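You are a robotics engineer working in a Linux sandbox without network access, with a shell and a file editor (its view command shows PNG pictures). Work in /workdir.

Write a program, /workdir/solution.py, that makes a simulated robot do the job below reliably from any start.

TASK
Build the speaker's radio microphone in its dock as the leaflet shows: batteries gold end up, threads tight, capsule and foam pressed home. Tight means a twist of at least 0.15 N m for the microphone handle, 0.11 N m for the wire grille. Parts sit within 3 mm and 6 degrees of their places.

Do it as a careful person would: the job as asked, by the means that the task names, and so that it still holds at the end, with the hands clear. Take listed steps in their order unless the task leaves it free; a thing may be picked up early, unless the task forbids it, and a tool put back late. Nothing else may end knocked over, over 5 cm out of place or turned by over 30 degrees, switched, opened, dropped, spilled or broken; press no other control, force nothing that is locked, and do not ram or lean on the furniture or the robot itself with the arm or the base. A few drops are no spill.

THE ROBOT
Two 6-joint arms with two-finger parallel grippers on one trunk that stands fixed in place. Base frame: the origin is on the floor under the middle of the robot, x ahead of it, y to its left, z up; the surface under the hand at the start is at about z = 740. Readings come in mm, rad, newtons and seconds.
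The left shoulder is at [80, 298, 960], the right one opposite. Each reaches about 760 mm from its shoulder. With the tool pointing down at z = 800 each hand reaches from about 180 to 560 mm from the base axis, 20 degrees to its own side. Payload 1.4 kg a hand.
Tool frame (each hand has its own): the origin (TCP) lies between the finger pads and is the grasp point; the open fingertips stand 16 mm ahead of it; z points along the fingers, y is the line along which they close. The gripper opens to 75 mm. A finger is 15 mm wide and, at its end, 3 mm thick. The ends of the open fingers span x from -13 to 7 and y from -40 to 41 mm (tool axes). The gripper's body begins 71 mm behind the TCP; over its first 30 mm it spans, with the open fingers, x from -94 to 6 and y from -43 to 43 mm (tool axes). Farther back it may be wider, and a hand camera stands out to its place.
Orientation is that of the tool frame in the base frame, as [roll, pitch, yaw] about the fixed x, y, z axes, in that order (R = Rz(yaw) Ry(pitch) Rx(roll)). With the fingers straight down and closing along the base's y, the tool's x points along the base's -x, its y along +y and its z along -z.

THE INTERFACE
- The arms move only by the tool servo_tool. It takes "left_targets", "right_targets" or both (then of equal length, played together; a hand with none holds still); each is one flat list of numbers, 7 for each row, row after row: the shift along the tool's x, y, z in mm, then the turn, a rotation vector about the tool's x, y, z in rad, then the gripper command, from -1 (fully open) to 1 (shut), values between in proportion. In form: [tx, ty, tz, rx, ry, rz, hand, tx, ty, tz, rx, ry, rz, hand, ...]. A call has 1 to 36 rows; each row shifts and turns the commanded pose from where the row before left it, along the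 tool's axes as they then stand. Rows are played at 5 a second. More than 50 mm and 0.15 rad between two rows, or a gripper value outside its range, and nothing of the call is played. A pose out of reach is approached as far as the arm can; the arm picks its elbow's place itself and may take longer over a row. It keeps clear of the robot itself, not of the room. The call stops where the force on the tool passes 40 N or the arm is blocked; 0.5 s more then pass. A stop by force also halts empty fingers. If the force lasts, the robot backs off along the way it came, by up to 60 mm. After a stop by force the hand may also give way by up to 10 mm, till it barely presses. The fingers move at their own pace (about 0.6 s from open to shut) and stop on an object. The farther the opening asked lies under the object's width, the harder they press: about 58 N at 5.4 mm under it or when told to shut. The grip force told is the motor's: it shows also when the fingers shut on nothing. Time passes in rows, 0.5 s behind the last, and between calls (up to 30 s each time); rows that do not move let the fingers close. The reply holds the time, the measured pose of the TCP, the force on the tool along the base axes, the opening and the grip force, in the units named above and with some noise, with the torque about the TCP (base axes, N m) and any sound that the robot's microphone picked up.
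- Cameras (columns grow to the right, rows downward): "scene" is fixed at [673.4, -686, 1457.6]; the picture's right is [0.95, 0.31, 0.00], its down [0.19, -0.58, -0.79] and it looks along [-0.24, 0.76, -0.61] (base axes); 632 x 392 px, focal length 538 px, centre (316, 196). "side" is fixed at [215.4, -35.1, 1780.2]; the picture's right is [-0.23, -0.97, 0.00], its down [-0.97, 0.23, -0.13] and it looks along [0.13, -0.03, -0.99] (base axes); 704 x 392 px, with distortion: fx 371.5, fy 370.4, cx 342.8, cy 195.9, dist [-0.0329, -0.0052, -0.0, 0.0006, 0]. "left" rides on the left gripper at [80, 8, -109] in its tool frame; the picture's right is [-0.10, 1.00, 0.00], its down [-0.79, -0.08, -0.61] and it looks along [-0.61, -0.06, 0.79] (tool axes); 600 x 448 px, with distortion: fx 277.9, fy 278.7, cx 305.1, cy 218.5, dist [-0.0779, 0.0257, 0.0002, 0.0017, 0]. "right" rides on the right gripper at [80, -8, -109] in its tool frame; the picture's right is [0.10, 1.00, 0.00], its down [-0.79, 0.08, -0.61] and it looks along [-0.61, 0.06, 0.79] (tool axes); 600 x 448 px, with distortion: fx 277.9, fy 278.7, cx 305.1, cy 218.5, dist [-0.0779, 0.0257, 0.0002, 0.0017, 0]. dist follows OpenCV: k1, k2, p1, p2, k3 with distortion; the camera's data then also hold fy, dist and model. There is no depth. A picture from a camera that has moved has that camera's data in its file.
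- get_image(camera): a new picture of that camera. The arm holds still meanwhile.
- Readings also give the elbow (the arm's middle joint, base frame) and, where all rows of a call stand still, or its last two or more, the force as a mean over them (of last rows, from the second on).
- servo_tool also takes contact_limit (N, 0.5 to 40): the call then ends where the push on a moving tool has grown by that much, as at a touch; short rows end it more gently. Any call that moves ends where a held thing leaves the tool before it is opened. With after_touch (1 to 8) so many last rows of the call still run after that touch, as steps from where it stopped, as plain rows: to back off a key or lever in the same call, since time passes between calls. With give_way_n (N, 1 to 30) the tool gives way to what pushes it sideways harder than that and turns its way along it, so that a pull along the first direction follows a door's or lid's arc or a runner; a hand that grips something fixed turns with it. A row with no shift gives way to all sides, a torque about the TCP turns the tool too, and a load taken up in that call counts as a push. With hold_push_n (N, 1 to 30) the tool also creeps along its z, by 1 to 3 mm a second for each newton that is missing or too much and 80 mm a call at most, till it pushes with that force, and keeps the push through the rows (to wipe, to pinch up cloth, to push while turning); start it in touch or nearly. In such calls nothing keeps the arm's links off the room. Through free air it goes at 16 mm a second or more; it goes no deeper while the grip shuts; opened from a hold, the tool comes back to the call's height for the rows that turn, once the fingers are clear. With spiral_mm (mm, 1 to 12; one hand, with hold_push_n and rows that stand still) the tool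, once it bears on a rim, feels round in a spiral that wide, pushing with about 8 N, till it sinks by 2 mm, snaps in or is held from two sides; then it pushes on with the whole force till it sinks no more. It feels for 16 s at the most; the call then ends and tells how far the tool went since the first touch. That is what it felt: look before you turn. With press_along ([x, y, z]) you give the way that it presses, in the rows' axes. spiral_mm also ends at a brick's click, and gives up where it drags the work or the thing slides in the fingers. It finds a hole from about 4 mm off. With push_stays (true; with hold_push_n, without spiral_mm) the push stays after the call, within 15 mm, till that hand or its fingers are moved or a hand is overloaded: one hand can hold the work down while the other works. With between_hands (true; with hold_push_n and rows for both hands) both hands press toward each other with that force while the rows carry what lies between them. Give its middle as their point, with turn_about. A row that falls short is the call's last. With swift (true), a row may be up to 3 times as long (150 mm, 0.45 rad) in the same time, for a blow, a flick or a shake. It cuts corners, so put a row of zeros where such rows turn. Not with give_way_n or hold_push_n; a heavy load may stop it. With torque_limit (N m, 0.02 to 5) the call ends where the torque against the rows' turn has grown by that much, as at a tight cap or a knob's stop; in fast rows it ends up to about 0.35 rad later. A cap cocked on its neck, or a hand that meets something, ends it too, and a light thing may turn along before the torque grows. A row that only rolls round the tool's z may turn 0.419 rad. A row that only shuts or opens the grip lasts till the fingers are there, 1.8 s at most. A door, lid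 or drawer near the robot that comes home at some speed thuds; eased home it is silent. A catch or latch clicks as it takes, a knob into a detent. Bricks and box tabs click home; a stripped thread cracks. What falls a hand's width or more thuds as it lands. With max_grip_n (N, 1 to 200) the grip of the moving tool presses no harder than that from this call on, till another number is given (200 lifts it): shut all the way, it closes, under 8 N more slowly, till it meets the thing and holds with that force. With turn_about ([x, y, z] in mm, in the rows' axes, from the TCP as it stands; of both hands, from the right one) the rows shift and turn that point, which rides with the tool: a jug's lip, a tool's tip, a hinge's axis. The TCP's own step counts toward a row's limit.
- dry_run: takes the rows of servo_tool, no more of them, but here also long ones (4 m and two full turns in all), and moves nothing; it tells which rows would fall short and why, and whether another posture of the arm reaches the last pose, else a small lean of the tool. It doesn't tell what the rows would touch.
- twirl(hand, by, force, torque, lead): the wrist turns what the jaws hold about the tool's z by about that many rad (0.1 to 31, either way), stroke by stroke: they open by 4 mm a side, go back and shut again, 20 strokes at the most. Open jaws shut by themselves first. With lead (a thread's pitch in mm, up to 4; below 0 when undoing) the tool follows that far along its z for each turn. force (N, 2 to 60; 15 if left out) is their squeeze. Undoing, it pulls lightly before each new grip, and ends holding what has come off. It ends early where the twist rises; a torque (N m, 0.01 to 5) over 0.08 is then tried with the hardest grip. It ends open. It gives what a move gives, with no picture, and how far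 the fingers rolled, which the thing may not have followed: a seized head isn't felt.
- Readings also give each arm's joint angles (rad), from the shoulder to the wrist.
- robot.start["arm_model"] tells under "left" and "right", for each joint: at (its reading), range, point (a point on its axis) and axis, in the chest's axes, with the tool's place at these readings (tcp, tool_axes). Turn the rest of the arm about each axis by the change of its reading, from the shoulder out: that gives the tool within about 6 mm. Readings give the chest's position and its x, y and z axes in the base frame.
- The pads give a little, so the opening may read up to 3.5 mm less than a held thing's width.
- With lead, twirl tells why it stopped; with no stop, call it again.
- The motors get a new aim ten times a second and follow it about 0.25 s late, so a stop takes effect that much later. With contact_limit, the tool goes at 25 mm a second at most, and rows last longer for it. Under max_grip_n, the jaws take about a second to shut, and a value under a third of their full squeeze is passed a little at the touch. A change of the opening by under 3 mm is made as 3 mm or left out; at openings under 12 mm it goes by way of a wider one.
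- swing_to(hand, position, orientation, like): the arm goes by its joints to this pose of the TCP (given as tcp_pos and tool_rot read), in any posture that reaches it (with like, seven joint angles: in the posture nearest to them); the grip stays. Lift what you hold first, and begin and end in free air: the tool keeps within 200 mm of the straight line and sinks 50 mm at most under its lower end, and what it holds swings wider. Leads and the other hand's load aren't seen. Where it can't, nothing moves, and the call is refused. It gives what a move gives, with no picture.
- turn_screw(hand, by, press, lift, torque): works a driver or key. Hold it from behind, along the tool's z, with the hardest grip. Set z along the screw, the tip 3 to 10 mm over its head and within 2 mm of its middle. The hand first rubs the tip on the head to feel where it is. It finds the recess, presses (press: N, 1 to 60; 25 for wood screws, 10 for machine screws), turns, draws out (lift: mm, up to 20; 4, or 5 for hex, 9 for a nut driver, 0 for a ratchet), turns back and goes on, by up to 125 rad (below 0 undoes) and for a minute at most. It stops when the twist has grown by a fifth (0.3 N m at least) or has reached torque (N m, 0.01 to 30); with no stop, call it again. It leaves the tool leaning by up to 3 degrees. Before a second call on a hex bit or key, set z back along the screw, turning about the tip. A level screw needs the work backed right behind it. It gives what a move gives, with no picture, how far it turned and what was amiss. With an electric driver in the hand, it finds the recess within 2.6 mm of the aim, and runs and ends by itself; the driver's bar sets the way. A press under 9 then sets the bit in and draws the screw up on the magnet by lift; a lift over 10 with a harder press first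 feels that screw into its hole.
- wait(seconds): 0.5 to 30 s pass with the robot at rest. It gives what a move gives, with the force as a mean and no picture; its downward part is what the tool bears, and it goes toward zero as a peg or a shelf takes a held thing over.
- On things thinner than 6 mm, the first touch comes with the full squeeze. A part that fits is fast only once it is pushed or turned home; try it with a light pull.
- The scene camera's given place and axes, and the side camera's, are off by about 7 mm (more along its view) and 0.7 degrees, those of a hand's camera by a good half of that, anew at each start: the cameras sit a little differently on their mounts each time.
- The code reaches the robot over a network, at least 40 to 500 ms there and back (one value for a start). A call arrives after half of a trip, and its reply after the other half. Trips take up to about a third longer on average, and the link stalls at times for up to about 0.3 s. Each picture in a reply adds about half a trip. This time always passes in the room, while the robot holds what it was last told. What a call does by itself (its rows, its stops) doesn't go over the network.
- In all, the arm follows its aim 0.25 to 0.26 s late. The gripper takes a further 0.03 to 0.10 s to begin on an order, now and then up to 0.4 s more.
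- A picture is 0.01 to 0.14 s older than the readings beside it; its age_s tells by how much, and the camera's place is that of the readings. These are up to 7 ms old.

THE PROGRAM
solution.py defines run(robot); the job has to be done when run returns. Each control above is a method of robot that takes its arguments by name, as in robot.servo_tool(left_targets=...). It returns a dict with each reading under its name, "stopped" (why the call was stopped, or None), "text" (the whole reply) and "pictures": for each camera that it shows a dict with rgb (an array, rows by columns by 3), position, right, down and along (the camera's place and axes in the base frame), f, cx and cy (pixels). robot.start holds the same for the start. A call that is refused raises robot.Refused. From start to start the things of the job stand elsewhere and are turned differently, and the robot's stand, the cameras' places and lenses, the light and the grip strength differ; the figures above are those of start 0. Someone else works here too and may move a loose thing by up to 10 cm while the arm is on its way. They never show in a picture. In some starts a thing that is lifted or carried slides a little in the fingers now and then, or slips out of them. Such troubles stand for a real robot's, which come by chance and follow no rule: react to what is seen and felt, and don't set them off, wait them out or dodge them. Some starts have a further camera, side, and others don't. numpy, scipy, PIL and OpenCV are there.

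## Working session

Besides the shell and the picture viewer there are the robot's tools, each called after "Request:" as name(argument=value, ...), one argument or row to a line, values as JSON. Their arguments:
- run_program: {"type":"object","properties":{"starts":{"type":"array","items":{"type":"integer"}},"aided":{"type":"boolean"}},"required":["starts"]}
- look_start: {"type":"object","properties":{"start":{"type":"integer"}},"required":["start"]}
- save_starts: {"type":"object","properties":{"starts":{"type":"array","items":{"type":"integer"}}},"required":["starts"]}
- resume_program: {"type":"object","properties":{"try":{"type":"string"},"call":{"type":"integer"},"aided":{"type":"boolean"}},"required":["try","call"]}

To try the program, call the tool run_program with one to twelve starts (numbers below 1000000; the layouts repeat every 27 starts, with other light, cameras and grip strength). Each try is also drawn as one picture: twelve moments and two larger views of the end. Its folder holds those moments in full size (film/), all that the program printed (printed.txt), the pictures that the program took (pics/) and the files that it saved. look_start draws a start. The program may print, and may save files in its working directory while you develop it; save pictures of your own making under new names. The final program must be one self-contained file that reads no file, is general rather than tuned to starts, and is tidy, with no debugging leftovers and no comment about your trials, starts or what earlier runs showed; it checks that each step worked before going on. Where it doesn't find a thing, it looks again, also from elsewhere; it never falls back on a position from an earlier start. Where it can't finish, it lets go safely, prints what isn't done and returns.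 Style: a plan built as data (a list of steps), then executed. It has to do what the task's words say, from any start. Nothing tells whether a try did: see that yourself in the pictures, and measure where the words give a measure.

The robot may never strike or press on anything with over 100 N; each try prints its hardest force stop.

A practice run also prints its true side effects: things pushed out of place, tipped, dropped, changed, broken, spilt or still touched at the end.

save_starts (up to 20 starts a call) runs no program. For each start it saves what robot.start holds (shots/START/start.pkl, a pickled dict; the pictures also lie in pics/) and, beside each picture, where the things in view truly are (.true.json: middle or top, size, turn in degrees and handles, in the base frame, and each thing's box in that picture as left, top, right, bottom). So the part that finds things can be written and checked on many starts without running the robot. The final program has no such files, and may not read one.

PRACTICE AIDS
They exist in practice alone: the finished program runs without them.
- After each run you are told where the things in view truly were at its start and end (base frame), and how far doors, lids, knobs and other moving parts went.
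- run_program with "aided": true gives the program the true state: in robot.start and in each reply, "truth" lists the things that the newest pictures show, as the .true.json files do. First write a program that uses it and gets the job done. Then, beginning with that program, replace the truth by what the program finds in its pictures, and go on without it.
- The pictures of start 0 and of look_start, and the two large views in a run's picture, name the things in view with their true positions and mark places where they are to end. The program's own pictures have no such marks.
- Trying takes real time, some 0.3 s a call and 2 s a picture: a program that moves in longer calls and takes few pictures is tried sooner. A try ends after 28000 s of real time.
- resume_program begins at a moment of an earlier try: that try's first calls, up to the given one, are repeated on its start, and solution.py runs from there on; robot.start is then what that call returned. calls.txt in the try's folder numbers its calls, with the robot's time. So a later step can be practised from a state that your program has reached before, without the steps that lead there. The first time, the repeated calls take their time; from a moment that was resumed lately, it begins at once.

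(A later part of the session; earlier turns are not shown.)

```bash
cd /workdir; cat src/a_geo.py src/b_chain.py src/c_shapes.py
```

```text
"""Builds the radio microphone in its dock.

The hands' cameras find the parts by fitting their known shapes to the pictures. One Kalman filter holds the poses of
all things together with the errors of the arms' readings, so each picture corrects both. PLAN, at the end, lists the
steps; each is checked by sight and feel, and after a setback the hands are freed, the table is looked over again and
the first step that is not done is taken anew. Lengths are in mm, angles in rad and forces in N; a pose is a 4 by 4
matrix.
"""
from collections import namedtuple

import cv2
import numpy as np
from scipy.spatial.transform import Rotation

TABLE = 740.0
X, Y, Z = np.eye(3)


# ---------------------------------------------------------------- frames

def rot(v):
    v = np.asarray(v, float)
    return Rotation.from_rotvec(v.reshape(-1, 3)).as_matrix().reshape(*v.shape, 3)


def rotvec(R):
    return Rotation.from_matrix(R).as_rotvec()


def frame(p=(0, 0, 0), R=np.eye(3)):
    p, R = np.asarray(p, float), np.asarray(R, float)
    T = np.zeros(np.broadcast_shapes(p.shape[:-1], R.shape[:-2]) + (4, 4))
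    T[..., :3, :3], T[..., :3, 3], T[..., 3, 3] = R, p, 1
    return T


def turn(axis, angle, about=np.zeros(3)):
    R = rot(np.asarray(angle, float)[..., None] * axis)
    return frame(about - R @ about, R)


def inv(T):
    R = np.swapaxes(T[..., :3, :3], -1, -2)
    return frame(-(R @ T[..., :3, 3:])[..., 0], R)


def apply(T, P):
    P = np.asarray(P, float)
    if P.ndim == 1:
        return T[..., :3, :3] @ P + T[..., :3, 3]
    return P @ np.swapaxes(T[..., :3, :3], -1, -2) + T[..., None, :3, 3]


def norm(v):
    return np.linalg.norm(v, axis=-1)


def unit(v):
    return v / (norm(v)[..., None] + 1e-12)


def step(d):
    """The frame that a shift and a rotation vector make."""
    return frame(d[:3], rot(d[3:]))


def unstep(T):
    return np.r_[T[:3, 3], rotvec(T[:3, :3])]


def adjoint(T):
    """Carries a small step from the axes of T into the axes that T is given in."""
    R = T[:3, :3]
    return np.block([[R, np.cross(T[:3, 3], R.T).T], [np.zeros((3, 3)), R]])


def raised(T, by):
    return frame(np.asarray(by, float)[..., None] * Z) @ T


DOWN = turn(Y, np.pi)
SPINS = turn(Z, np.arange(24) * np.pi / 12)
# ---------------------------------------------------------------- arm kinematics

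JOINTS = [0, 1, 3, 4, 5, 6]
STRAIGHT, LEAST_BEND = .24, .52


class Chain:
    """One arm: a swivel, three parallel hinges and a two-axis wrist."""

    def __init__(self, model, chest):
        self.at = np.array(model['at'])[JOINTS]
        self.axes = unit(np.array(model['axis'])[JOINTS])
        self.points = np.array(model['point'])[JOINTS] + chest
        self.low, self.high = np.array(model['range'])[JOINTS].T
        self.low[2] = LEAST_BEND
        self.tool = frame(np.add(model['tcp'], chest), rot(rotvec(np.transpose(model['tool_axes']))))
        self.foot = self.points[0]
        self.wrist = self.points[4] + self.axes[4] * (self.axes[4] @ (self.points[5] - self.points[4]))
        self.plane = frame(self.foot, np.c_[np.cross(self.axes[1], Z), self.axes[1], Z])

    def links(self, q):
        T, out = np.eye(4), []
        for i in range(6):
            T = T @ turn(self.axes[i], q[..., i] - self.at[i], self.points[i])
            out.append(T)
        return out

    def fk(self, q):
        return self.links(q)[-1] @ self.tool

    def twists(self, q):
        """Each joint's motion as a small step in base axes, one column a joint."""
        L = self.links(q)
        return np.array([adjoint(L[i]) @ np.r_[np.cross(self.points[i], self.axes[i]), self.axes[i]]
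                         for i in range(6)]).T

    def weight(self, q):
        """A rough gravity torque on each joint, N m."""
        L, P = self.links(q), self.points
        masses = [(1, (P[1] + P[2]) / 2, 1.5), (2, (P[2] + P[3]) / 2, 1.), (3, P[4], .45), (4, P[5], .4),
                  (5, apply(self.tool, [-35, 0, -90]), .7)]
        tw = self.twists(q)
        torque = np.zeros(6)
        for link, centre, kg in masses:
            rise = (tw[:3] + np.cross(tw[3:].T, apply(L[link], centre)).T)[2]
            torque[:link + 1] -= kg * 9.81e-3 * rise[:link + 1]
        return torque

    def ik(self, T):
        """Joint angles for tool poses, elbow up; not a number where the wrist is out of reach."""
        to_plane = inv(self.plane)
        W = apply(to_plane @ T, apply(inv(self.tool), self.wrist))
        swivel = np.arctan2(W[..., 1], W[..., 0])
        a = self.axes @ self.plane[:3, :3]
        rest = np.c_[a[4], np.cross(a[5], a[4]), a[5]]
        R = (turn(Z, -swivel) @ to_plane @ T @ inv(self.tool) @ self.plane)[..., :3, :3]
        lean = np.arcsin(np.clip(a[5, 1], -1, 1))
        z = R @ a[5]
        side = np.arcsin(np.clip(z[..., 1], -1, 1))
        pitch = (np.arctan2(z[..., 0], z[..., 2]) - np.arctan2(a[5, 0], a[5, 2]) + np.pi) % (2 * np.pi) - np.pi
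        yaw = (side - lean) * np.sign(np.cross(a[4], a[5])[1])
        spin = rest.T @ (turn(a[4], -yaw) @ turn(Y, -pitch))[..., :3, :3] @ R @ rest
        roll = np.arctan2(spin[..., 1, 0], spin[..., 0, 0])
        shoulder, elbow, hinge, wrist = (complex(p[2], p[0]) for p in apply(to_plane, [*self.points[1:4], self.wrist]))
        goal = W[..., 2] + 1j * np.hypot(W[..., 0], W[..., 1]) - (wrist - hinge) * np.exp(1j * pitch) - shoulder
        upper, fore = elbow - shoulder, hinge - elbow
        with np.errstate(invalid='ignore'):
            bend = np.arccos((abs(goal) ** 2 - abs(upper) ** 2 - abs(fore) ** 2) / (2 * abs(upper) * abs(fore)))
        bend = bend - np.angle(fore / upper)
        lift = np.angle(goal * np.conj(upper + fore * np.exp(1j * bend)))
        q = self.at + np.stack([swivel * a[0, 2], lift, bend, pitch - lift - bend, yaw, roll], -1)
        middle = (self.low + self.high) / 2
        return (q - middle + np.pi) % (2 * np.pi) - np.pi + middle

    def room(self, q):
        """How far the joints are from their nearest stop, rad."""
        return np.nan_to_num(np.minimum(q - self.low, self.high - q).min(-1), nan=-1.)
# ---------------------------------------------------------------- shapes

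OTHER, WOOD, GREY, YELLOW, GREEN, BROWN, BLACK = range(7)


class Convex:
    """A convex solid spanned by a stack of polygons. Each edge keeps the normals of its two faces."""

    def __init__(self, rings, hollow=False):
        V = np.array(rings, float)
        W = np.roll(V, -1, 1)
        n = V.shape[1]
        side = unit(np.cross(W[1:] - V[:-1], V[1:] - W[:-1]))
        self.normals = np.vstack([side.reshape(-1, 3), -Z, Z])
        self.offsets = (self.normals * np.vstack([V[:-1].reshape(-1, 3), V[0, 0], V[-1, 0]])).sum(1)
        self.points = V.reshape(-1, 3)
        wall = -side if hollow else side
        faces = np.concatenate([np.tile(-Z, (1, n, 1)), wall, np.tile(Z, (1, n, 1))])
        groups = [(V, W, faces[:-1], faces[1:]), (V[:-1], V[1:], wall, np.roll(wall, 1, 1))]
        self.edges = np.concatenate([np.stack(g, 2).reshape(-1, 4, 3) for g in groups])
        low, high = self.points.min(0), self.points.max(0)
        self.middle, self.half, self.round = (low + high) / 2, (high - low) / 2, n > 4

    def span(self, eye, rays, margin):
        """The stretch of each ray that lies inside."""
        a, b = self.offsets + margin - self.normals @ eye, rays @ self.normals.T
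        t = a / np.where(np.abs(b) < 1e-9, 1e-9, b)
        return np.maximum(np.where(b < 0, t, 0).max(1), 0), np.minimum(np.where(b >= 0, t, 1).min(1), 1)

    def gap(self, P):
        """Distance to the enclosing cylinder or box."""
        d = np.abs(P - self.middle)
        if self.round:
            out = np.hypot(d[..., 0], d[..., 1]) - self.half[0]
        else:
            out = np.maximum(d[..., 0] - self.half[0], d[..., 1] - self.half[1])
        up = d[..., 2] - self.half[2]
        return np.hypot(np.maximum(out, 0), np.maximum(up, 0)) + np.minimum(np.maximum(out, up), 0)


def lathe(profile, n=40, x=0., hollow=False):
    a = (np.arange(n) + .5) * 2 * np.pi / n
    grow = 1 + (np.pi / n) ** 2 / 3 * (n > 6)
    return Convex([np.c_[x + grow * r * np.cos(a), grow * r * np.sin(a), np.full(n, z)] for r, z in profile], hollow)


def tube(r, z0, z1):
    return lathe([(r, z0), (r, z1)])


def bore(r, z0, z1, x=0.):
    return lathe([(r, z0), (r, z1)], 32, x, True)


def loft(levels, hollow=False):
    return Convex([[(x0, y0, z), (x1, y0, z), (x1, y1, z), (x0, y1, z)] for x0, x1, y0, y1, z in levels], hollow)


def block(w, d, z0, z1, x=0., hollow=False):
    return loft([(x - w / 2, x + w / 2, -d / 2, d / 2, z) for z in (z0, z1)], hollow)


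def dome(r, z0, height):
    return [(max(r * np.cos(a), .3), z0 + height * np.sin(a)) for a in np.linspace(0, np.pi / 2, 9)]


def rounded(r, z0, z1, fillet):
    """A cylinder with its upper edge rounded off."""
    arc = np.linspace(0, np.pi / 2, 4)
    return lathe([(r, z0), *zip(r - fillet * (1 - np.cos(arc)), z1 - fillet * (1 - np.sin(arc)))])


def stripe(r, z):
    """A change of colour round a wall."""
    edges = tube(r, z, z + 1).edges[:40].copy()
    edges[:, 2] = edges[:, 3]
    edges[:, 3] *= .5
    return edges


def sole(r):
    """A circle on the foot, which shows from below only."""
    edges = tube(r, 0, 1).edges[:40].copy()
    edges[:, 3] = .5 * edges[:, 2]
    return edges


class Shape:
    """Solids less holes, upright on the origin. It looks the same `folds` times in a turn; 0 is round.

    `unseen` solids show no dependable edges, and `vague` is the share by which its size may mislead.
    `paint` lists its colours from the foot up, each with the height at which it begins. A `ball` does not show its
    tilt. The `weight` is given where the arm feels it.
    """

    def __init__(self, solids, holes=(), lines=(), folds=0, unseen=(), vague=.006, paint=((0, GREY),), ball=False,
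                 weight=0.):
        self.edges = np.concatenate([c.edges for c in (*solids, *holes)] + list(lines))
        solids = [*solids, *unseen]
        self.solids, self.holes, self.folds = solids, holes, folds
        self.vague, self.ball, self.weight = vague, ball, weight
        self.levels, self.colours = (np.array(column) for column in zip(*paint))
        self.sharp = (self.edges[:, 2] * self.edges[:, 3]).sum(1) < .8
        self.points = np.vstack([c.points for c in solids])
        self.middle = (self.points.min(0) + self.points.max(0)) / 2
        self.size = norm(self.points - self.middle).max()
        self.height, self.radius = self.points[:, 2].max(), norm(self.points[:, :2]).max()
        ring = turn(Z, np.arange(12) * np.pi / 6)[:, :3, 0]
        self.skin = np.vstack([c.middle + ring * c.half + t * c.half[2] * Z for c in solids
                               for t in np.linspace(-1, 1, int(c.half[2] / 12) + 2)])

    def gap(self, P):
        return np.min([c.gap(P) for c in self.solids], 0)

    def hides(self, eye, P, margin=-.05):
        rays, depth = P - eye, np.zeros(len(P))
        gaps = [h.span(eye, rays, -margin) for h in self.holes]
        for solid in self.solids:
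            a, b = solid.span(eye, rays, margin)
            depth += np.maximum(b - a, 0)
            for c, d in gaps:
                depth -= np.maximum(np.minimum(b, d) - np.maximum(a, c), 0)
        return depth * norm(rays) > .3

    def colour(self, eye, P, up):
        """The colour that the eye meets on its way to each point; on a ball it is a reflection, and goes by `up`."""
        spans = [solid.span(eye, P - eye, 0) for solid in self.solids]
        met = eye + np.min([np.where(a < b, a, 1) for a, b in spans], 0)[:, None] * (P - eye)
        heights = self.middle[2] + (met - self.middle) @ (up if self.ball else Z)
        return self.colours[np.searchsorted(self.levels[1:], heights)]

    def outline(self, eye, spacing):
        """Points on the edges that the eye sees, the edges' directions, and which of them are contours."""
        A, B, n1, n2 = self.edges.transpose(1, 0, 2)
        f1, f2 = ((eye - A) * n1).sum(1) > 0, ((eye - A) * n2).sum(1) > 0
        shown = (f1 != f2) | (self.sharp & f1)
        A, D, contour = A[shown], (B - A)[shown], (f1 != f2)[shown]
        run = np.r_[0, np.cumsum(norm(np.cross(D, unit(A - eye))))]
        s = np.arange(spacing / 2, run[-1], spacing)
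        k = np.searchsorted(run, s) - 1
        P = A[k] + D[k] * ((s - run[k]) / (run[k + 1] - run[k]))[:, None]
        keep = ~self.hides(eye, P)
        return P[keep], unit(D[k[keep]]), contour[k[keep]]


def finger(side):
    levels = [(-94, 7, 3.6, 30, -71), (-64.96, 6.95, 3.64, 23.32, -50),
              (-28.37, 6.58, .69, 7.53, -11.31), (-5.74, 6.6, -.04, 2.76, 15.2)]
    levels = [(x0, x1, *sorted((side * y0, side * y1)), z) for x0, x1, y0, y1, z in levels]
    return Shape([loft(levels[i:i + 2]) for i in range(3)], folds=1)


SHAPES = {
    'dock': Shape([lathe([(55.9, 0), (55.9, 11.1), (55.4, 13.2), (34, 17.7)], 56), lathe([(34, 17.7), (29.8, 29.7)])],
                  [block(24.3, 16.4, 8, 29.7, hollow=True)], folds=2, weight=8.9),
    'barrel': Shape([block(23.2, 15.3, 0, 21.6), tube(18, 21.6, 66.6), tube(16.63, 66.6, 76.8)],
                    [bore(7.04, 40, 76.8, x) for x in (-7.98, 7.98)], folds=2),
    'battery': Shape([tube(6.71, 0, 48.6), tube(2.6, 48.6, 50)], lines=[stripe(6.71, 34.6)], vague=.02,
                     paint=[(0, OTHER), (.1, GREEN), (34.6, YELLOW), (48.4, OTHER)]),
    'handle': Shape([lathe([(18.45, 0), (19.05, 78.1)]), tube(15.05, 78.1, 104.6)],
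                    [bore(5.9, 95, 104.6), bore(17.2, 0, 40)], vague=.01, weight=1.2),
    'six-sided ring': Shape([lathe([(25.43, 0), (25.43, 8.1)], 6)], [bore(15.87, 0, 8.1)], folds=6, vague=.03),
    'channel ring': Shape([tube(19.87, 0, 7.7)], [bore(16.02, 0, 7.7)], vague=.01, paint=[(0, GREEN)]),
    'capsule': Shape([tube(5.83, 0, 8.2), rounded(11.24, 8.2, 30, .8), rounded(9.2, 30, 32.3, 1.2)], vague=.02,
                     paint=[(0, YELLOW), (28.5, OTHER), (30.05, BLACK)]),
    'grille': Shape([lathe(dome(23.7, 28.6, 23.3), 32)], lines=[stripe(23.8, 26.7), sole(18), sole(15.6)], vague=.04,
                    unseen=[tube(18.8, 0, 12.6), lathe([(18, 12.6), (21.7, 18.7), (23.2, 24.6), (23.6, 28.6)], 32)],
                    paint=[(0, OTHER), (33, GREY)], ball=True),
    'foam': Shape([lathe([(29, 0), *dome(29.47, 22.9, 25)], 32)], vague=.03, paint=[(0, YELLOW)], ball=True),
    'cell holder': Shape([block(150, 59.9, 0, 25.4)], folds=2, paint=[(0, BROWN)]),
    'capsule holder': Shape([block(43.7, 43.7, 0, 15.5)], [bore(6.6, 5, 15.5)], folds=4, paint=[(0, BROWN)]),
}
SOCKET = Shape([], SHAPES['dock'].holes, folds=2, unseen=SHAPES['dock'].solids)
FINGERS = {side: finger(side) for side in (-1, 1)}
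PALM = Shape([block(100, 86, -101, -71, -44), lathe([(30, -200), (30, -101)], 12, -44)], folds=1)
```

```bash
cd /workdir; cat src/d_picture.py src/e_belief.py
```

```text
# ---------------------------------------------------------------- pictures

OPPONENT = np.array([[.4, .4, .4], [.85, -.85, 0], [.5, .5, -1]], np.float32)
WOOD_HUE = np.array([.22, .46])
LIKENESS = np.eye(7)
LIKENESS[[GREEN, GREY, YELLOW, YELLOW, BROWN], [OTHER, OTHER, OTHER, WOOD, WOOD]] = .8, .5, .5, .45, .3
LIKENESS[BLACK, [OTHER, GREY, WOOD, BROWN]] = 1, 1, .6, .6


def classify(rgb, woods):
    """Each pixel's colour class, judged by log(red / green) and log(green / blue) against those of the table.

    `woods` collects the table's hue in this camera's pictures, and stands in where a picture does not show the table.
    """
    light = np.log(cv2.GaussianBlur(rgb.astype(np.float32), (0, 0), .8) + 8)
    hue, wood = light[..., :2] - light[..., 1:], WOOD_HUE
    for radius in (.25, .15, .1):
        near = hue[norm((hue - wood) * [1.5, 1]) < radius]
        wood = np.median(near, 0) if len(near) > 12000 else wood
    woods.append(wood)
    if len(woods) > 4 and norm(wood - np.median(woods, 0)) > .1:
        wood = np.median(woods, 0)
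    a, b = np.moveaxis(hue - wood, -1, 0)
    return np.select([(a < -.42) & (b > -.1), (b > .3) & (a > -.3), (b < -.27) & (b > -.8) & (np.abs(a + .2) < .17),
                      (a - .3 * b > .11) & (b > -.35), (a - .3 * b > -.1) & (b > -.22)],
                     [GREEN, YELLOW, GREY, BROWN, WOOD], OTHER).astype(np.uint8)


class Picture:
    def __init__(self, data, woods):
        self.rgb = data['rgb']
        self.focal = np.array([data['f'], data.get('fy', data['f'])])
        self.centre = np.array([data['cx'], data['cy']]) - .5
        self.lens = np.array(data.get('dist', np.zeros(5)), float)
        self.size = np.array(self.rgb.shape[1::-1])
        self.tones = cv2.GaussianBlur(self.rgb.astype(np.float32) @ OPPONENT.T, (0, 0), .7)
        self.gain = np.sqrt(130 / (self.tones[..., 0] + 10))
        self.classes, self.slants = classify(self.rgb, woods), None

    def pixel(self, P):
        depth = np.maximum(P[..., 2], 1.)
        x, y = P[..., 0] / depth, P[..., 1] / depth
        k1, k2, p1, p2, k3 = self.lens
        r = np.minimum(x * x + y * y, 3.)
        d = 1 + r * (k1 + r * (k2 + r * k3))
        return self.centre + self.focal * np.stack([x * d + 2 * p1 * x * y + p2 * (r + 2 * x * x),
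                                                    y * d + 2 * p2 * x * y + p1 * (r + 2 * y * y)], -1)

    def ray(self, uv):
        P = np.concatenate([(uv - self.centre) / self.focal, np.ones_like(uv[..., :1])], -1)
        for _ in range(6):
            P[..., :2] += (uv - self.pixel(P)) / self.focal
        return P

    def inside(self, uv, rim=3):
        return ((uv > rim) & (uv < self.size - 1 - rim)).all(-1)

    def flow(self, M, P):
        """How the pixels of a thing's points move with a small step of that thing: points by 2 by 6."""
        Q = apply(M, P)
        G = (self.pixel(Q[:, None] + .05 * M[:3, :3].T) - self.pixel(Q)[:, None]).transpose(0, 2, 1) / .05
        return np.concatenate([G, np.cross(P[:, None], G)], 2)

    @staticmethod
    def sample(image, uv):
        uv = uv.astype(np.float32)
        return cv2.remap(image, uv[..., 0], uv[..., 1], cv2.INTER_LINEAR, borderMode=cv2.BORDER_REPLICATE)

    def class_at(self, uv):
        u, v = np.moveaxis(np.clip(np.round(uv), 0, self.size - 1).astype(int), -1, 0)
        return self.classes[v, u]

    def find_edges(self, uv, normals, reach):
        """Along each normal, the offset of the most telling colour step, and its strength; it counts more in shade."""
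        s = np.arange(-reach - 1.5, reach + 1.51, .5)
        line = uv[:, None] + s[:, None] * normals[:, None]
        along = (normals[:, ::-1] * [1, -1])[:, None]
        profile = sum(self.sample(self.tones, line + k * along) for k in (-1, 0, 1)) / 3
        g = norm(profile[:, 2:] - profile[:, :-2])
        peak = (g[:, 1:-1] >= g[:, :-2]) & (g[:, 1:-1] > g[:, 2:])
        merit = np.sqrt(g[:, 1:-1]) * peak * np.exp(-.5 * (s[2:-2] / (.6 * reach)) ** 2)
        i, k = np.arange(len(uv)), merit.argmax(1) + 1
        a, b, c = g[i, k - 1], g[i, k], g[i, k + 1]
        offset = s[k + 1] + .25 * np.clip((a - c) / np.minimum(a - 2 * b + c, -1e-6), -1, 1)
        return offset, b * (merit.max(1) > 0) * self.sample(self.gain, line)[i, k + 1]

    def match(self, uv, normals, reach):
        """How well an outline fits the picture's edges at each shift of up to `reach` pixels."""
        if self.slants is None:
            gx, gy = (cv2.Sobel(self.tones, -1, *order) * self.gain[..., None] / 8 for order in ((1, 0), (0, 1)))
            xx, xy, yy = (gx * gx).sum(2), (gx * gy).sum(2), (gy * gy).sum(2)
            total = xx + yy + 1e-6
            shares = [(np.cos(a) ** 2 * xx + np.sin(2 * a) * xy + np.sin(a) ** 2 * yy) / total
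                      for a in np.arange(12) * np.pi / 12]
            self.slants = np.array([cv2.GaussianBlur((share ** 4 * np.sqrt(total / (total + 36))).astype(np.float32),
                                                     (0, 0), .8) for share in shares])
        slant = np.round(np.arctan2(normals[:, 1], normals[:, 0]) * 12 / np.pi).astype(int) % 12
        s = np.arange(-reach, reach + 1)
        u, v = (np.clip(np.round(uv[:, [i]]).astype(int) + s, 0, self.size[i] - 1) for i in (0, 1))
        return self.slants[slant[:, None, None], v[:, :, None], u[:, None, :]].mean(0)
# ---------------------------------------------------------------- what is where

class Belief:
    """One Kalman filter over the arms' reading errors, the cameras' mounts and the poses of all things."""

    def __init__(self):
        self.cov, self.members = np.zeros((0, 0)), []

    def enrol(self, member, count):
        self.cov = np.pad(self.cov, (0, count))
        self.members.append(member)
        return slice(len(self.cov) - count, len(self.cov))

    def snapshot(self):
        return self.cov.copy(), [dict(vars(member)) for member in self.members]

    def restore(self, snapshot):
        self.cov = snapshot[0].copy()
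        for member, fields in zip(self.members, snapshot[1]):
            vars(member).update(fields)

    def relation(self, thing, other):
        """How a change of the state steps the thing, in its own axes, against the other."""
        J = thing.jacobian() - (other.jacobian() if other else 0)
        return adjoint(inv(thing.world())) @ J

    def doubt(self, thing, other):
        H = self.relation(thing, other)
        return H @ self.cov @ H.T

    def fuse(self, H, information, pull):
        PH = self.cov @ H.T
        gain = PH @ np.linalg.inv(np.eye(len(H)) + information @ H @ PH)
        self.cov = self.cov - gain @ information @ PH.T
        self.cov = (self.cov + self.cov.T) / 2
        for member in self.members:
            member.correct(gain @ pull)


class Thing:
    """A rigid thing with a pose on its parent: a hand, another thing, or None for the room."""

    def __init__(self, belief, name, shape=None, pose=None, parent=None):
        self.belief, self.name, self.shape, self.pose, self.parent = belief, name, shape, pose, parent
        self.slot = belief.enrol(self, 6)
        self.seat, self.turned, self.snapped, self.done, self.sighted = None, 0., False, False, False
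        self.stops, self.failed_grasps = [], []

    @property
    def stacked(self):
        return isinstance(self.parent, Thing)

    @property
    def held(self):
        return self.parent is not None and not self.stacked

    @property
    def known(self):
        return self.pose is not None and (not self.stacked or self.parent.known)

    def world(self):
        return self.parent.world() @ self.pose if self.parent else self.pose

    def middle(self):
        return apply(self.world(), self.shape.middle)

    def jacobian(self):
        J = self.parent.jacobian() if self.parent else np.zeros((6, len(self.belief.cov)))
        J[:, self.slot] += adjoint(self.world())
        return J

    def correct(self, change):
        if self.pose is not None:
            self.pose = self.pose @ step(change[self.slot])

    def put(self, parent, pose, sigma, axes=None):
        self.parent, self.pose, self.sighted = parent, pose, False
        self.belief.cov[self.slot] = self.belief.cov[:, self.slot] = 0
        self.loosen(self.spread(sigma, axes))

    def spread(self, sigma, axes=None):
        """The covariance of shifts and turns about `axes`, a frame on the parent; by default the thing's own."""
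        A = np.eye(6) if axes is None else adjoint(inv(self.pose) @ axes)
        return A * np.square(sigma) @ A.T

    def loosen(self, spread):
        self.belief.cov[self.slot, self.slot] += spread

    def play(self):
        """How the thing may have shifted unnoticed: pushed over the table, or slid in the fingers."""
        if self.parent is None:
            return self.spread([3, 3, 0, 0, 0, .06], frame(self.middle()))
        if self.stacked:
            return self.spread([.3, .3, .5, .005, .005, .1])
        up = self.parent.world()[2]
        return (self.spread(np.r_[1.5, 0, 1.5, np.multiply([.01, .08, .02], not self.shape.ball)], frame())
                + self.spread([0, 0, 2.5, 0, 0, 0], turn(Y, np.arctan2(up[0], up[2]))))

    def lay(self, pose, spread, twist):
        """Takes the thing to rest on the table near that pose."""
        lean = .003 + .2 * abs(pose[2, 2]) * norm(pose[:2, 2])
        self.put(None, pose, [spread, spread, .2, lean, lean, twist], frame(apply(pose, self.shape.middle)))
        self.loosen(self.spread([0, 0, 0, 0, 0, .3 * (abs(pose[2, 2]) < .5)]))


Outline = namedtuple('Outline', 'points pixels normals flow contour share')
Fit = namedtuple('Fit', 'step information pull score share count')


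class View:
    """A picture from a hand's camera, laid over the belief."""

    def __init__(self, picture, camera, bodies):
        self.picture, self.camera, self.bodies, self.belief = picture, camera, bodies, camera.belief
        self.reading, self.seen = camera.parent.reading, {}

    def placed(self, thing):
        return inv(self.camera.world()) @ thing.world()

    def blockers(self, shape, M, own=None):
        """The other bodies that may stand in the line of sight to a shape."""
        to_camera, middle, found = inv(self.camera.world()), apply(M, shape.middle), []
        for body in self.bodies:
            if body is not own and body.known:
                B = to_camera @ body.world()
                c = apply(B, body.shape.middle)
                t = np.clip(c @ middle / (middle @ middle), 0, 1)
                if norm(c - t * middle) < body.shape.size + t * shape.size + 10:
                    found.append((body.shape, inv(B)))
        return found

    def setting(self, thing):
        M = self.placed(thing)
        return thing.shape, M, self.blockers(thing.shape, M, thing)

    def hidden(self, P, blockers):
        out = np.zeros(len(P), bool)
        for shape, M in blockers:
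            out |= shape.hides(M[:3, 3], apply(M, P), 1.)
        return out

    def outline(self, shape, M, blockers, spacing=2.5):
        pic, middle = self.picture, apply(M, shape.middle)
        if middle[2] < 50 or not pic.inside(pic.pixel(middle), -shape.size * pic.focal[0] / middle[2]):
            return None
        P, D, contour = shape.outline(inv(M)[:3, 3], spacing * middle[2] / pic.focal[0])
        if shape in FINGERS.values():
            keep = contour & (P[:, 2] > -38) & ((np.abs(D[:, 2]) > .1) | (P[:, 2] > 0))
            P, D, contour = P[keep], D[keep], contour[keep]
        uv = pic.pixel(apply(M, P))
        keep = pic.inside(uv) & ~self.hidden(apply(M, P), blockers)
        if keep.sum() < 8:
            return None
        P, D, uv = P[keep], D[keep], uv[keep]
        normals = unit(pic.pixel(apply(M, P + .1 * D)) - uv)[:, ::-1] * [-1, 1]
        flow = (pic.flow(M, P) * normals[:, :, None]).sum(1)
        flow[:, 5] *= shape.folds > 0
        return Outline(P, uv, normals, flow, contour[keep], keep.mean())

    def search(self, pixels, normals, doubt):
        """The likeliest shift of an outline whose place in the picture has that covariance."""
        reach = int(min(3.5 * np.sqrt(np.linalg.eigvalsh(doubt)[1]) + 2, 60))
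        shifts = np.stack(np.meshgrid(*[np.arange(-reach, reach + 1)] * 2), -1)
        distance = (shifts @ np.linalg.inv(doubt + np.eye(2)) * shifts).sum(-1)
        score = self.picture.match(pixels, normals, reach) * (1 - np.minimum(distance, 100) / 100)
        return shifts.reshape(-1, 2)[score.argmax()].astype(float), score.max()

    def align(self, things):
        """Turns a camera that is still poorly known till all outlines fit at once."""
        things = [t for t in things if t.known and self.outline(*self.setting(t), 8)]
        if len(things) < 2:
            return
        anchor = min(things, key=lambda t: np.trace(self.belief.doubt(t, self.camera)[3:5, 3:5]))
        M = self.placed(anchor)
        G = self.picture.flow(M, anchor.shape.middle[None])[0]
        doubt = G @ self.belief.doubt(anchor, self.camera) @ G.T
        if np.trace(doubt) < 2 * 4 ** 2:
            return
        best, best_score, settings = None, 0, [self.setting(t) for t in things]
        for roll in np.radians(np.arange(-8, 8.1, 2)):
            C = turn(Z, roll)
            for wide in (doubt, 9 * np.eye(2)):
                lines = [o for o in (self.outline(shape, C @ M, blockers, 7) for shape, M, blockers in settings) if o]
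                if not lines:
                    break
                pixels = np.vstack([o.pixels for o in lines])
                shift, score = self.search(pixels, np.vstack([o.normals for o in lines]), wide)
                a, b = unit(self.picture.ray(pixels.mean(0) + np.array([0 * shift, shift])))
                C = frame(R=rot(np.cross(a, b))) @ C
            if lines and score > best_score:
                best, best_score = C, score
        if best_score > .2:
            goals = [self.picture.pixel(apply(best @ self.placed(t), t.shape.middle)) for t in things]
            for thing, goal in zip(things, goals):
                self.pin(thing, goal, 6)

    def pin(self, thing, pixel, sigma):
        """Fuses where in the picture the middle of a thing is."""
        M, middle = self.placed(thing), thing.shape.middle
        H = self.picture.flow(M, middle[None])[0] @ self.belief.relation(thing, self.camera)
        self.belief.fuse(H, np.eye(2) / sigma ** 2, (pixel - self.picture.pixel(apply(M, middle))) / sigma ** 2)

    def colouring(self, shape, M, blockers, pixels):
        """The share of a shape's picture, within those outline pixels, that has the right colour."""
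        uv = np.stack(np.meshgrid(*np.linspace(pixels.min(0), pixels.max(0), 18).T), -1).reshape(-1, 2)
        rays, depth, eye = self.picture.ray(uv), apply(M, shape.middle)[2], inv(M)[:3, 3]
        P = apply(inv(M), rays * (depth + 3 * shape.size))
        wanted = shape.colour(eye, P, (self.camera.world() @ M)[2, :3])
        shown = shape.hides(eye, P, -.8) & ~self.hidden(rays * (depth - shape.size / 2), blockers) & (wanted != OTHER)
        return (LIKENESS[wanted, self.picture.class_at(uv)][shown].sum() + 2) / (shown.sum() + 3)

    def fit(self, thing, play=0.):
        """Fits the thing's edges to the picture, from where the belief has it."""
        doubt = self.belief.doubt(thing, self.camera) + play
        return self.fit_shape(*self.setting(thing), doubt, by_colour=not thing.held)

    def fit_shape(self, shape, M, blockers, S, by_colour=True):
        """Fits a shape that stands at M before the camera, give or take the covariance S."""
        line = self.outline(shape, M, blockers)
        if line is None:
            return None
        G = self.picture.flow(M, line.points.mean(0)[None])[0]
        doubt, d = G @ S @ G.T, np.zeros(6)
        if np.trace(doubt) > 2:
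            d = S @ G.T @ np.linalg.solve(doubt + .1 * np.eye(2), self.search(line.pixels, line.normals, doubt)[0])
        unsure = np.sqrt((line.flow @ S * line.flow).sum(1).max())
        for reach in (5, 4, 3, 3, 2, 2)[0 if unsure > 2 else 3:]:
            line = self.outline(shape, M @ step(d), blockers)
            if line is None:
                return None
            offset, strength = self.picture.find_edges(line.pixels, line.normals, reach)
            goal = offset + line.flow @ d
            for _ in range(3):
                miss = goal - line.flow @ d
                weight = 4 * strength ** 2 / (strength ** 2 + 25) / (1 + (miss / (.2 * reach)) ** 2)
                information, pull = line.flow.T * weight @ line.flow, line.flow.T @ (weight * goal)
                d = S @ np.linalg.solve(np.eye(6) + information @ S, pull)
        hits = (np.abs(goal - line.flow @ d) < .8) * strength ** 2 / (strength ** 2 + 16)
        colour = self.colouring(shape, M @ step(d), blockers, line.pixels) if by_colour else 1
        score = np.average(hits, weights=1. + 2 * line.contour) * min(colour / .65, 1)
        return Fit(d, information, pull, score, line.share, len(hits))

    def adopt(self, thing, fit):
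        """Fuses a fit, allowing for the errors that all edges of a thing share."""
        M = self.placed(thing)
        middle = apply(M, thing.shape.middle)
        mm = .12 * norm(middle) / self.picture.focal[0]
        angle = mm / min(thing.shape.size, 1.5 * thing.shape.radius)
        sight = M[:3, :3].T @ unit(middle)
        shared = np.diag([mm] * 3 + [angle] * 3) ** 2
        shared[:3, :3] += np.outer(sight, sight) * ((1.5 * angle + thing.shape.vague) * norm(middle)) ** 2
        A = adjoint(frame(thing.shape.middle))
        soften = np.linalg.inv(np.eye(6) + fit.information @ A @ shared @ A.T)
        self.belief.fuse(self.belief.relation(thing, self.camera), soften @ fit.information, soften @ fit.pull)

    def track(self, thing):
        """Fuses the thing's place in this picture if it is recognised, even if it has shifted a little.

        A load looks the same in every picture, so it is news only the first time and when it has slid.
        """
        fit, news = self.fit(thing), not (thing.held and thing.sighted)
        if fit and fit.score < .75:
            shifted = self.fit(thing, thing.play())
            if shifted and shifted.score > max(fit.score + .12, .5):
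                thing.loosen(thing.play())
                fit, news = shifted, True
        if news and fit and fit.score > .45 and fit.count > 20:
            self.adopt(thing, fit)
            thing.sighted = True
        self.seen[thing] = fit

    def shows(self, thing, share=.5):
        """Tells whether enough of the thing lay in sight to judge it by."""
        fit = self.seen.get(thing)
        return bool(fit) and fit.count > 20 and fit.share > share
```

```bash
cd /workdir; cat src/f_arm.py src/g_cell.py
```

```text
# ---------------------------------------------------------------- an arm and its hand

MOUNTS = {'left': frame([80.2, 8., -109.4], rot([-.4963, -.5472, 1.6014])),
          'right': frame([80.2, -7.9, -108.4], rot([-.5334, -.4836, 1.4152]))}
FULL_OPENING = 75.
MOST_SAG = .18
DEAD_BAND = np.array([3, 13, 4, 2, 3.5, 4.5]) * 1e-3
STIFFNESS = np.array([80, 80, 80, 10, 10, 10])
OFFSET_DOUBT = np.array([12, 15, 15, 60, 25, 45]) * 1e-3
SAG, SAG_DOUBT = np.array([0, 1, 1, 8, 8, 0]) * 1e-3, np.array([0, 2, 3, 6, 6, 6]) * 1e-3
SLOP = np.array([1.8, 1, 1, 1.5, 1.5, 2]) * 1e-3
LEANS = frame(R=rot([size * axis for size in (0, .015, .03, .06, .1, .15, .22, .3)
                     for axis in (*turn(Z, np.arange(8) * np.pi / 4)[:, :3, 0], Z, -Z)]))


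class Setback(Exception):
    """An attempt failed in a way that another attempt may mend."""


def hand_balls(opening):
    """Spheres that fill the hand, in tool axes: x, y, z, radius."""
    balls = [(x, y, -86, 16) for x in (-79, -56, -32, -9) for y in (-28, 0, 28)]
    balls += [(-44, 0, -120, 31), (-44, 0, -160, 34), (86, 0, -117, 24)] + [(x, 0, -120, 8) for x in (5, 25, 45)]
    for z, back, inner, r in ((13.7, -5.7, 0, 1.5), (7, -12, .2, 2.1), (-1, -19, .4, 2.7), (-11, -28, .7, 3.5),
                              (-22, -39, 1.5, 5), (-35, -51, 2.5, 7), (-50, -70, 3.6, 10), (-63, -94, 3.6, 13)):
        for x in np.linspace(back + r, 6.7 - r, 2 if z > 10 else 3 if z > -5 else 4):
            balls += [(x, side * (opening / 2 + inner + r), z, r) for side in (-1, 1)]
    return np.array(balls, float)


class Arm:
    """Joint angles `q` here are the links' true angles; `reading` is what the motors tell."""

    def __init__(self, name, start, belief):
        self.name, self.belief, self.side = name, belief, 1 if name == 'left' else -1
        self.chain = Chain(start['arm_model'][name], start['chest position'])
        self.base = Thing(belief, 'base')
        self.base.put(None, frame(self.chain.foot), [12, 10, 6, .008, .012, .002])
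        self.slot = belief.enrol(self, 18)
        belief.cov[self.slot, self.slot] = np.diag(np.r_[OFFSET_DOUBT, SAG_DOUBT, SLOP] ** 2)
        self.errors, self.usual_weight = np.r_[np.zeros(6), SAG, np.zeros(6)], self.chain.weight(self.chain.at)
        self.camera = Thing(belief, 'camera')
        self.camera.put(self, MOUNTS[name], [2.5, 2.5, 4.5, .005, .005, .005])
        self.fingers = {side: Thing(belief, 'finger', shape, frame(), self) for side, shape in FINGERS.items()}
        self.palm = Thing(belief, 'palm', PALM, frame(), self)
        self.reading, self.camera_offsets, self.woods = self.chain.at, [], []
        self.load, self.grip, self.opening = None, None, FULL_OPENING
        self.read(start)
        self.has_crept(start['pictures'][name])
        self.aim, self.lag, self.droop, self.adrift = self.reading, np.zeros(6), np.zeros(6), False

    def read(self, reply):
        name = self.name
        self.width, self.force = reply[name + '_gripper_width'], np.array(reply[name + '_force'])
        self.twist = reply[name + '_ft_torque'][2]
        self.told = frame(reply[name + '_tcp_pos'], Rotation.from_euler('xyz', reply[name + '_tool_rot']).as_matrix())
        for side, thing in self.fingers.items():
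            thing.pose = frame([0, side * self.width / 2, 0])
        joints, finer = np.array(reply[name + '_joint angles'])[JOINTS], self.chain.ik(self.told)
        self.moved_to(finer if np.abs(finer - joints).max() < .01 else joints)

    def holds(self):
        """Tells whether the fingers stand about as far apart as what they were shut on is wide."""
        return -self.grip.give < self.width - self.grip.width < 5

    def miss(self, goal):
        """How far the hand is off a goal; with a load it is the foot of that which counts, and less so its height."""
        if self.load:
            return norm(unstep(inv(goal @ self.load.pose) @ self.load.world()) * [1, 1, .4, 45, 45, 25])
        return norm(unstep(inv(goal) @ self.pose) * [1, 1, 1, 60, 60, 40])

    def has_crept(self, data):
        """Tells from the camera's place whether the arm has crept since the last reading."""
        axes = rot(rotvec(np.transpose([data['right'], data['down'], data['along']])))
        told = frame(data['position'], axes) @ inv(MOUNTS[self.name])
        self.camera_offsets.append((told - self.told)[:3, 3])
        told = frame(-np.median(self.camera_offsets, 0)) @ told
        return norm(unstep(inv(self.told) @ told) * [1, 1, 1, 150, 150, 150]) > 1.3

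    def moved_to(self, reading):
        """The slop in the joints is drawn anew, the more so the farther they went."""
        keep, slop = np.ones(len(self.belief.cov)), np.arange(self.slot.stop - 6, self.slot.stop)
        moved = np.abs(reading - self.reading).max()
        keep[slop] = np.exp(-moved / .4 - min(moved / .05, .15))
        self.errors = self.errors * keep[self.slot]
        self.belief.cov *= np.outer(keep, keep)
        self.belief.cov[slop, slop] += (1 - keep[slop] ** 2) * SLOP ** 2
        self.reading, self.weight = reading, self.chain.weight(reading) - self.usual_weight
        self.correct(np.zeros(len(keep)))

    def error(self, weight):
        return self.errors[:6] + self.errors[6:12] * weight + self.errors[12:]

    def correct(self, change):
        self.errors = self.errors + change[self.slot]
        self.q = self.reading + self.error(self.weight)
        self.stand = self.base.pose @ frame(-self.chain.foot)
        self.pose, self.twists = self.fk(self.q), adjoint(self.stand) @ self.chain.twists(self.q)

    def world(self):
        return self.pose

    def jacobian(self):
        J = self.base.jacobian()
        J[:, self.slot] = np.c_[self.twists, self.twists * self.weight, self.twists]
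        return J

    def fk(self, q):
        return self.stand @ self.chain.fk(q)

    def ik(self, T):
        return self.chain.ik(inv(self.stand) @ T)

    def room(self, q):
        return self.chain.room(q - self.errors[:6])

    def reach(self, T):
        """The joint angles for a tool pose, which is leant a little if it lies just out of reach."""
        q = self.ik(frame(T[:3, 3]) @ LEANS @ frame(R=T[:3, :3]))
        fine = self.room(q) > .005
        if not fine.any():
            raise Setback(f'the {self.name} hand does not reach')
        return q[fine.argmax()]

    def balls(self, q, opening):
        """Centres of the spheres that fill the hand and the links, and their radii."""
        chain, hand = self.chain, hand_balls(opening)
        L, P = [self.stand @ T for T in chain.links(q)], chain.points
        limbs = [(3, chain.wrist + 62 * chain.axes[4], 42), (3, P[3], 52)]
        limbs += [(2, P[2] + t * (P[3] - P[2]), 42) for t in (0, .25, .5, .75)]
        limbs += [(1, P[1] + t * (P[2] - P[1]), 42) for t in (-.15, .1, .35, .6)]
        centres = np.concatenate([apply(L[5] @ chain.tool, hand[:, :3]),
                                  np.stack([apply(L[k], c) for k, c, _ in limbs], -2)], -2)
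        return centres, np.r_[hand[:, 3], [r for _, _, r in limbs]]

    def load_points(self):
        return apply(self.load.pose, self.load.shape.skin) if self.load else None

    def sag(self, q, weight):
        """The angle by which the hand sinks under that weight, N."""
        L, P = self.chain.links(q), self.chain.points
        tcp = (L[5] @ self.chain.tool)[..., :3, 3]
        return weight * sum(norm((tcp - apply(L[i], P[i]))[..., :2]) / STIFFNESS[i] for i in (1, 2, 3)) / 1000

    def burden(self):
        return self.load.shape.weight if self.load else 0

    def halt(self):
        """After a stop the command stands where the arm stood, and the arm has since sunk under what it bears."""
        self.aim, self.adrift = self.reading + self.strain(self.reading, 0 * Z) * (self.force[2] < -5), True

    def strain(self, q, push):
        """How far the aims must lie off the joints to bear the load and to push with that force, N."""
        tool = self.chain.fk(q)
        pose, middle = (tool @ self.load.pose, self.load.shape.middle) if self.load else (tool, np.zeros(3))
        lift = self.burden() * Z
        wrench = np.r_[lift + push, np.cross(apply(pose, middle), lift) + np.cross(pose[:3, 3], push)]
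        return self.chain.twists(q).T @ wrench / 1000 / STIFFNESS

    def aims(self, path, pace=1., push=0.):
        """The motors' aims, row by row, along a path of joint angles, with friction and droop allowed for.

        `push` is a force downward, or a force vector for each point of the path. The straighter the elbow, the
        longer the arm creeps on, so the last aim is held for that long.
        """
        out, at, lag = [], self.reading, self.lag
        pushes = np.broadcast_to(push if np.ndim(push) else -push * Z, (len(path), 3))
        for q, push in zip(path, pushes):
            goal = q - self.error(self.chain.weight(q) - self.usual_weight)
            lag = np.where(np.abs(goal - at) > .0025, DEAD_BAND * np.sign(goal - at), lag)
            first, last = out[-1] if out else self.aim, goal + lag + self.droop + self.strain(goal, push)
            T = self.chain.fk(np.linspace(first, last, 9))
            shift = norm(np.diff(T[:, :3, 3], axis=0)).max() * 8
            angle = norm(rotvec((inv(T[:-1]) @ T[1:])[:, :3, :3])).max() * 8
            out += list(np.linspace(first, last, int(max(shift / 40, angle / .135) / pace) + 2)[1:])
            at = goal
        creep = int(min(1.2 / (at[2] - STRAIGHT) ** 2 - .8, 12))
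        return np.array(out + out[-1:] * creep), lag

    def rows(self, poses):
        grip = float(np.clip(1 - 2 * self.opening / FULL_OPENING, -1, 1))
        return [[*map(float, unstep(inv(a) @ b)), grip] for a, b in zip(poses, poses[1:])]
# ---------------------------------------------------------------- the robot at its table

PARTS = ['dock', 'barrel', 'battery', 'battery', 'handle', 'six-sided ring', 'channel ring', 'capsule', 'grille',
         'foam']
FIXTURES = ['cell holder', 'capsule holder']
SHELF = block(250, 920, 790, 865, 45)
HIGH_BENDS = (0, 1.7, 1.35), (.1, 1.25, 1.1), (.5, .85, .8)


class Cell:
    """Moves the arms clear of what is known, and keeps the belief up to date from pictures."""

    def __init__(self, robot):
        self.robot, self.belief = robot, Belief()
        self.arms = [Arm(name, robot.start, self.belief) for name in ('left', 'right')]
        self.things = [Thing(self.belief, name, SHAPES[name]) for name in PARTS + FIXTURES]
        self.dock, self.parts = self.things[0], self.things[:len(PARTS)]
        self.low, self.high = np.array([150., -450.]), np.array([480., 450.])
        self.reply, self.heard, self.active = robot.start, '', self.arms[0]

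    def other(self, arm):
        return self.arms[arm is self.arms[0]]

    def known(self):
        return [t for t in self.things if t.known]

    def stack(self):
        return [t for t in self.known() if t.name == 'dock' or t.stacked]

    def call(self, control, **arguments):
        try:
            self.reply = getattr(self.robot, control)(**arguments)
        except self.robot.Refused as refusal:
            raise Setback(f'a call was refused: {refusal}') from None
        self.heard += str(self.reply.get('heard', ''))
        for arm in self.arms:
            arm.read(self.reply)
        return self.reply

    def play(self, arm, rows, **options):
        """Plays rows; tells why they stopped, or None."""
        self.active = arm
        for i in range(0, len(rows), 36):
            flat = [number for row in rows[i:i + 36] for number in row]
            stopped = self.call('servo_tool', **{arm.name + '_targets': flat}, **options)['stopped']
            if stopped:
                arm.halt()
                return stopped
        return None

    def anchor(self, arm):
        """A stop leaves the commanded pose in doubt; a swing to where the arm stands sets it anew."""
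        arm.halt()
        T, arm.droop, arm.adrift = arm.chain.fk(arm.aim), np.zeros(6), False
        self.call('swing_to', hand=arm.name, position=T[:3, 3].tolist(), like=np.insert(arm.aim, 2, 0).tolist(),
                  orientation=Rotation.from_matrix(T[:3, :3]).as_euler('xyz').tolist())

    def follow(self, arm, path, pace=1., free=True, push=0., **options):
        """Moves along joint angles. In free air, what the arm misses its goal by is learnt as droop."""
        aims, lag = arm.aims(path, pace, push)
        stopped = self.play(arm, arm.rows(arm.chain.fk(np.vstack([arm.aim, aims]))), **options)
        arm.lag = lag
        if not stopped:
            arm.aim = aims[-1]
            miss = path[-1] - arm.q
            if free and np.abs(miss).max() > .2:
                arm.halt()
                raise Setback(f'the {arm.name} arm did not arrive')
            if free and arm.force[2] < 4:
                arm.droop = np.clip(arm.droop + np.where(np.abs(miss) > .012, .9, .4) * miss, -.06, .06)
        elif 'torque' not in stopped:
            raise Setback(f'the {arm.name} arm was stopped: {stopped}')
        return stopped

    def slide(self, arm, goal, pace=1., **options):
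        """Moves the tool along a straight line."""
        start = arm.world()
        swing = rotvec(goal[:3, :3] @ start[:3, :3].T)
        t = np.linspace(0, 1, int(max(norm((goal - start)[:3, 3]) / 20, norm(swing) / .2)) + 2)[1:, None]
        poses = frame(start[:3, 3] + t * (goal - start)[:3, 3], rot(t * swing) @ start[:3, :3])
        return self.follow(arm, [arm.reach(T) for T in poses], pace, **options)

    def settle(self, arm, goal, within=1.5, tries=3):
        for _ in range(tries):
            if arm.miss(goal) > within:
                self.follow(arm, [arm.reach(goal)])

    def open(self, arm, opening):
        arm.opening, arm.grip = min(opening, FULL_OPENING), None
        self.play(arm, arm.rows([frame()] * 2))

    def clasp(self, arm, grip):
        arm.opening, arm.grip = 0, grip
        self.play(arm, arm.rows([frame()] * 2), max_grip_n=grip.force)

    def clearance(self, arm, q, opening, ignore=(), load=None, alone=False):
        """The least gap, mm, between the arm in each posture and everything else; `load` is points in tool axes."""
        P, r = arm.balls(q, opening)
        hand, own = slice(0, len(r) - 10), slice(len(r) - 4, len(r))
        gaps = [(norm(P[:, hand, None] - P[:, None, own]) - r[hand, None] - r[own]).min((1, 2))]
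        if load is not None:
            P, r = np.concatenate([apply(arm.fk(q), load), P], 1), np.r_[np.zeros(len(load)), r]
        if not alone:
            other = self.other(arm)
            Q, s = other.balls(other.q, other.width)
            Q, s, big = Q[s > 9], s[s > 9], r > 9
            gaps.append((norm(P[:, big, None] - Q) - r[big, None] - s).min((1, 2)) - 25)
        x, y, height = P[..., 0], P[..., 1], P[..., 2] - TABLE
        field = [self.low, self.high] + [t.middle()[:2] + 8 * X[:2] for t in self.parts if t.known and not t.parent]
        (_, right), (back, left) = np.min(field, 0), np.max(field, 0)
        beside = np.maximum(right - y, y - left)
        field = np.min([(back + 15 + .7 * height - x) * .8, np.maximum(60 - beside, height - 90)], 0)
        gaps += [(field - r).min(1), (SHELF.gap(P) - r)[:, :-4].min(1)]
        gaps.append((height - r * np.where(r > 4, 1.4, 1))[:, r > 0].min(1) * 2 + 6)
        for thing in self.things:
            if thing.known and thing not in ignore and thing is not arm.load:
                gaps.append((thing.shape.gap(apply(inv(thing.world()), P)) - r).min(1))
        return np.min(gaps, 0)

    def back_off(self, arm):
        """Lifts the hand straight up till it and its load are clear."""
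        Q = arm.ik(raised(arm.world(), np.arange(0, 130, 10)))
        Q = Q[np.cumprod(arm.room(Q) > -.02) > 0]
        if len(Q) > 1:
            clear = self.clearance(arm, Q, arm.width, load=arm.load_points()) > 15
            self.follow(arm, Q[:max(clear.argmax() if clear.any() else len(Q), 2) + 1], .4, free=False)

    def route(self, arm, goal):
        """The shortest clear way by the joints to that posture, over up to two stops."""
        start, opening, load = arm.q, max(arm.width, arm.opening), arm.load_points()
        stops = []
        for q in (start, goal):
            T = arm.fk(q)
            inward = unit((arm.base.pose[:3, 3] - T[:3, 3]) * [1, 1, 0])
            stops += [arm.ik(frame(up * Z + back * inward) @ T)
                      for up, back in ((50, 0), (110, 0), (170, 0), (0, 70), (70, 70), (140, 140), (50, -60))]
            stops += [np.r_[q[0], *bends, np.pi / 2, q[5]] for bends in HIGH_BENDS]
        most_sag = max(MOST_SAG, *arm.sag(np.array([start, goal]), arm.burden()))
        stops = [q for q in stops if arm.room(q) > .02 and arm.sag(q, arm.burden()) <= most_sag]
        ways = [[]] + [[a] for a in stops] + [[a, b] for a in stops for b in stops if a is not b]
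        ways = [np.array([start, *way, goal]) for way in ways]
        ends = self.clearance(arm, np.array([start, goal]), opening, load=load)
        best, best_slack = None, -np.inf
        for way in sorted(ways, key=lambda w: norm(np.diff(w, axis=0) * [1, 1, 1, .6, .6, .3]).sum()):
            Q = np.vstack([np.linspace(a, b, int(np.abs((b - a) * [1, 1, 1, .6, .6, .4]).max() / .04) + 2)
                           for a, b in zip(way, way[1:])])
            P = arm.fk(Q)[:, :3, 3]
            need = np.min([0 * P[:, 0] + 30, *(ends[i] - 3 + .2 * norm(P - P[i]) for i in (0, -1))], 0)
            slack = (self.clearance(arm, Q, opening, load=load) - need).min()
            if load is not None:
                L = apply(arm.fk(Q), load)
                overhang = self.low[0] - 15 - L[..., 0].mean(1).min()
                slack = min(slack, (L[..., 2].min(1) - TABLE - need + 10).min(), -min(overhang / 10, 10))
            if slack > best_slack:
                best, best_slack = way[1:], slack
            if slack >= 0:
                break
        if best_slack < -12:
            raise Setback(f'the {arm.name} arm has no clear way')
        return best

    def travel(self, arm, goal):
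        if arm.adrift:
            self.anchor(arm)
        self.follow(arm, self.route(arm, goal), .45 if arm.load else 1)

    def park(self, arm):
        above_base = frame(arm.base.pose[:3, 3] * [1, 1, 0] + 1010 * Z)
        goal = arm.ik(above_base @ turn(Z, .9 * arm.side) @ frame(240 * X) @ DOWN)
        if np.abs(goal - arm.q).max() > .2:
            self.travel(arm, goal)

    def bodies(self):
        return self.things + [body for arm in self.arms for body in (arm.palm, *arm.fingers.values())]

    def look(self, arm):
        """Takes a picture and fuses all that is recognised in it."""
        for _ in range(4):
            data = self.robot.get_image(camera=arm.name)['pictures'][arm.name]
            if not arm.has_crept(data):
                break
            self.call('wait', seconds=.5)
        view = View(Picture(data, arm.woods), arm.camera, self.bodies())
        if not arm.load:
            for thing in arm.fingers.values():
                fit = view.fit(thing)
                if fit and fit.score > .6:
                    view.adopt(thing, fit)
        view.align(self.things)
        for thing in sorted(self.known(), key=lambda t: -t.shape.size / norm(apply(view.placed(t), t.shape.middle))):
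            view.track(thing)
        return view
```

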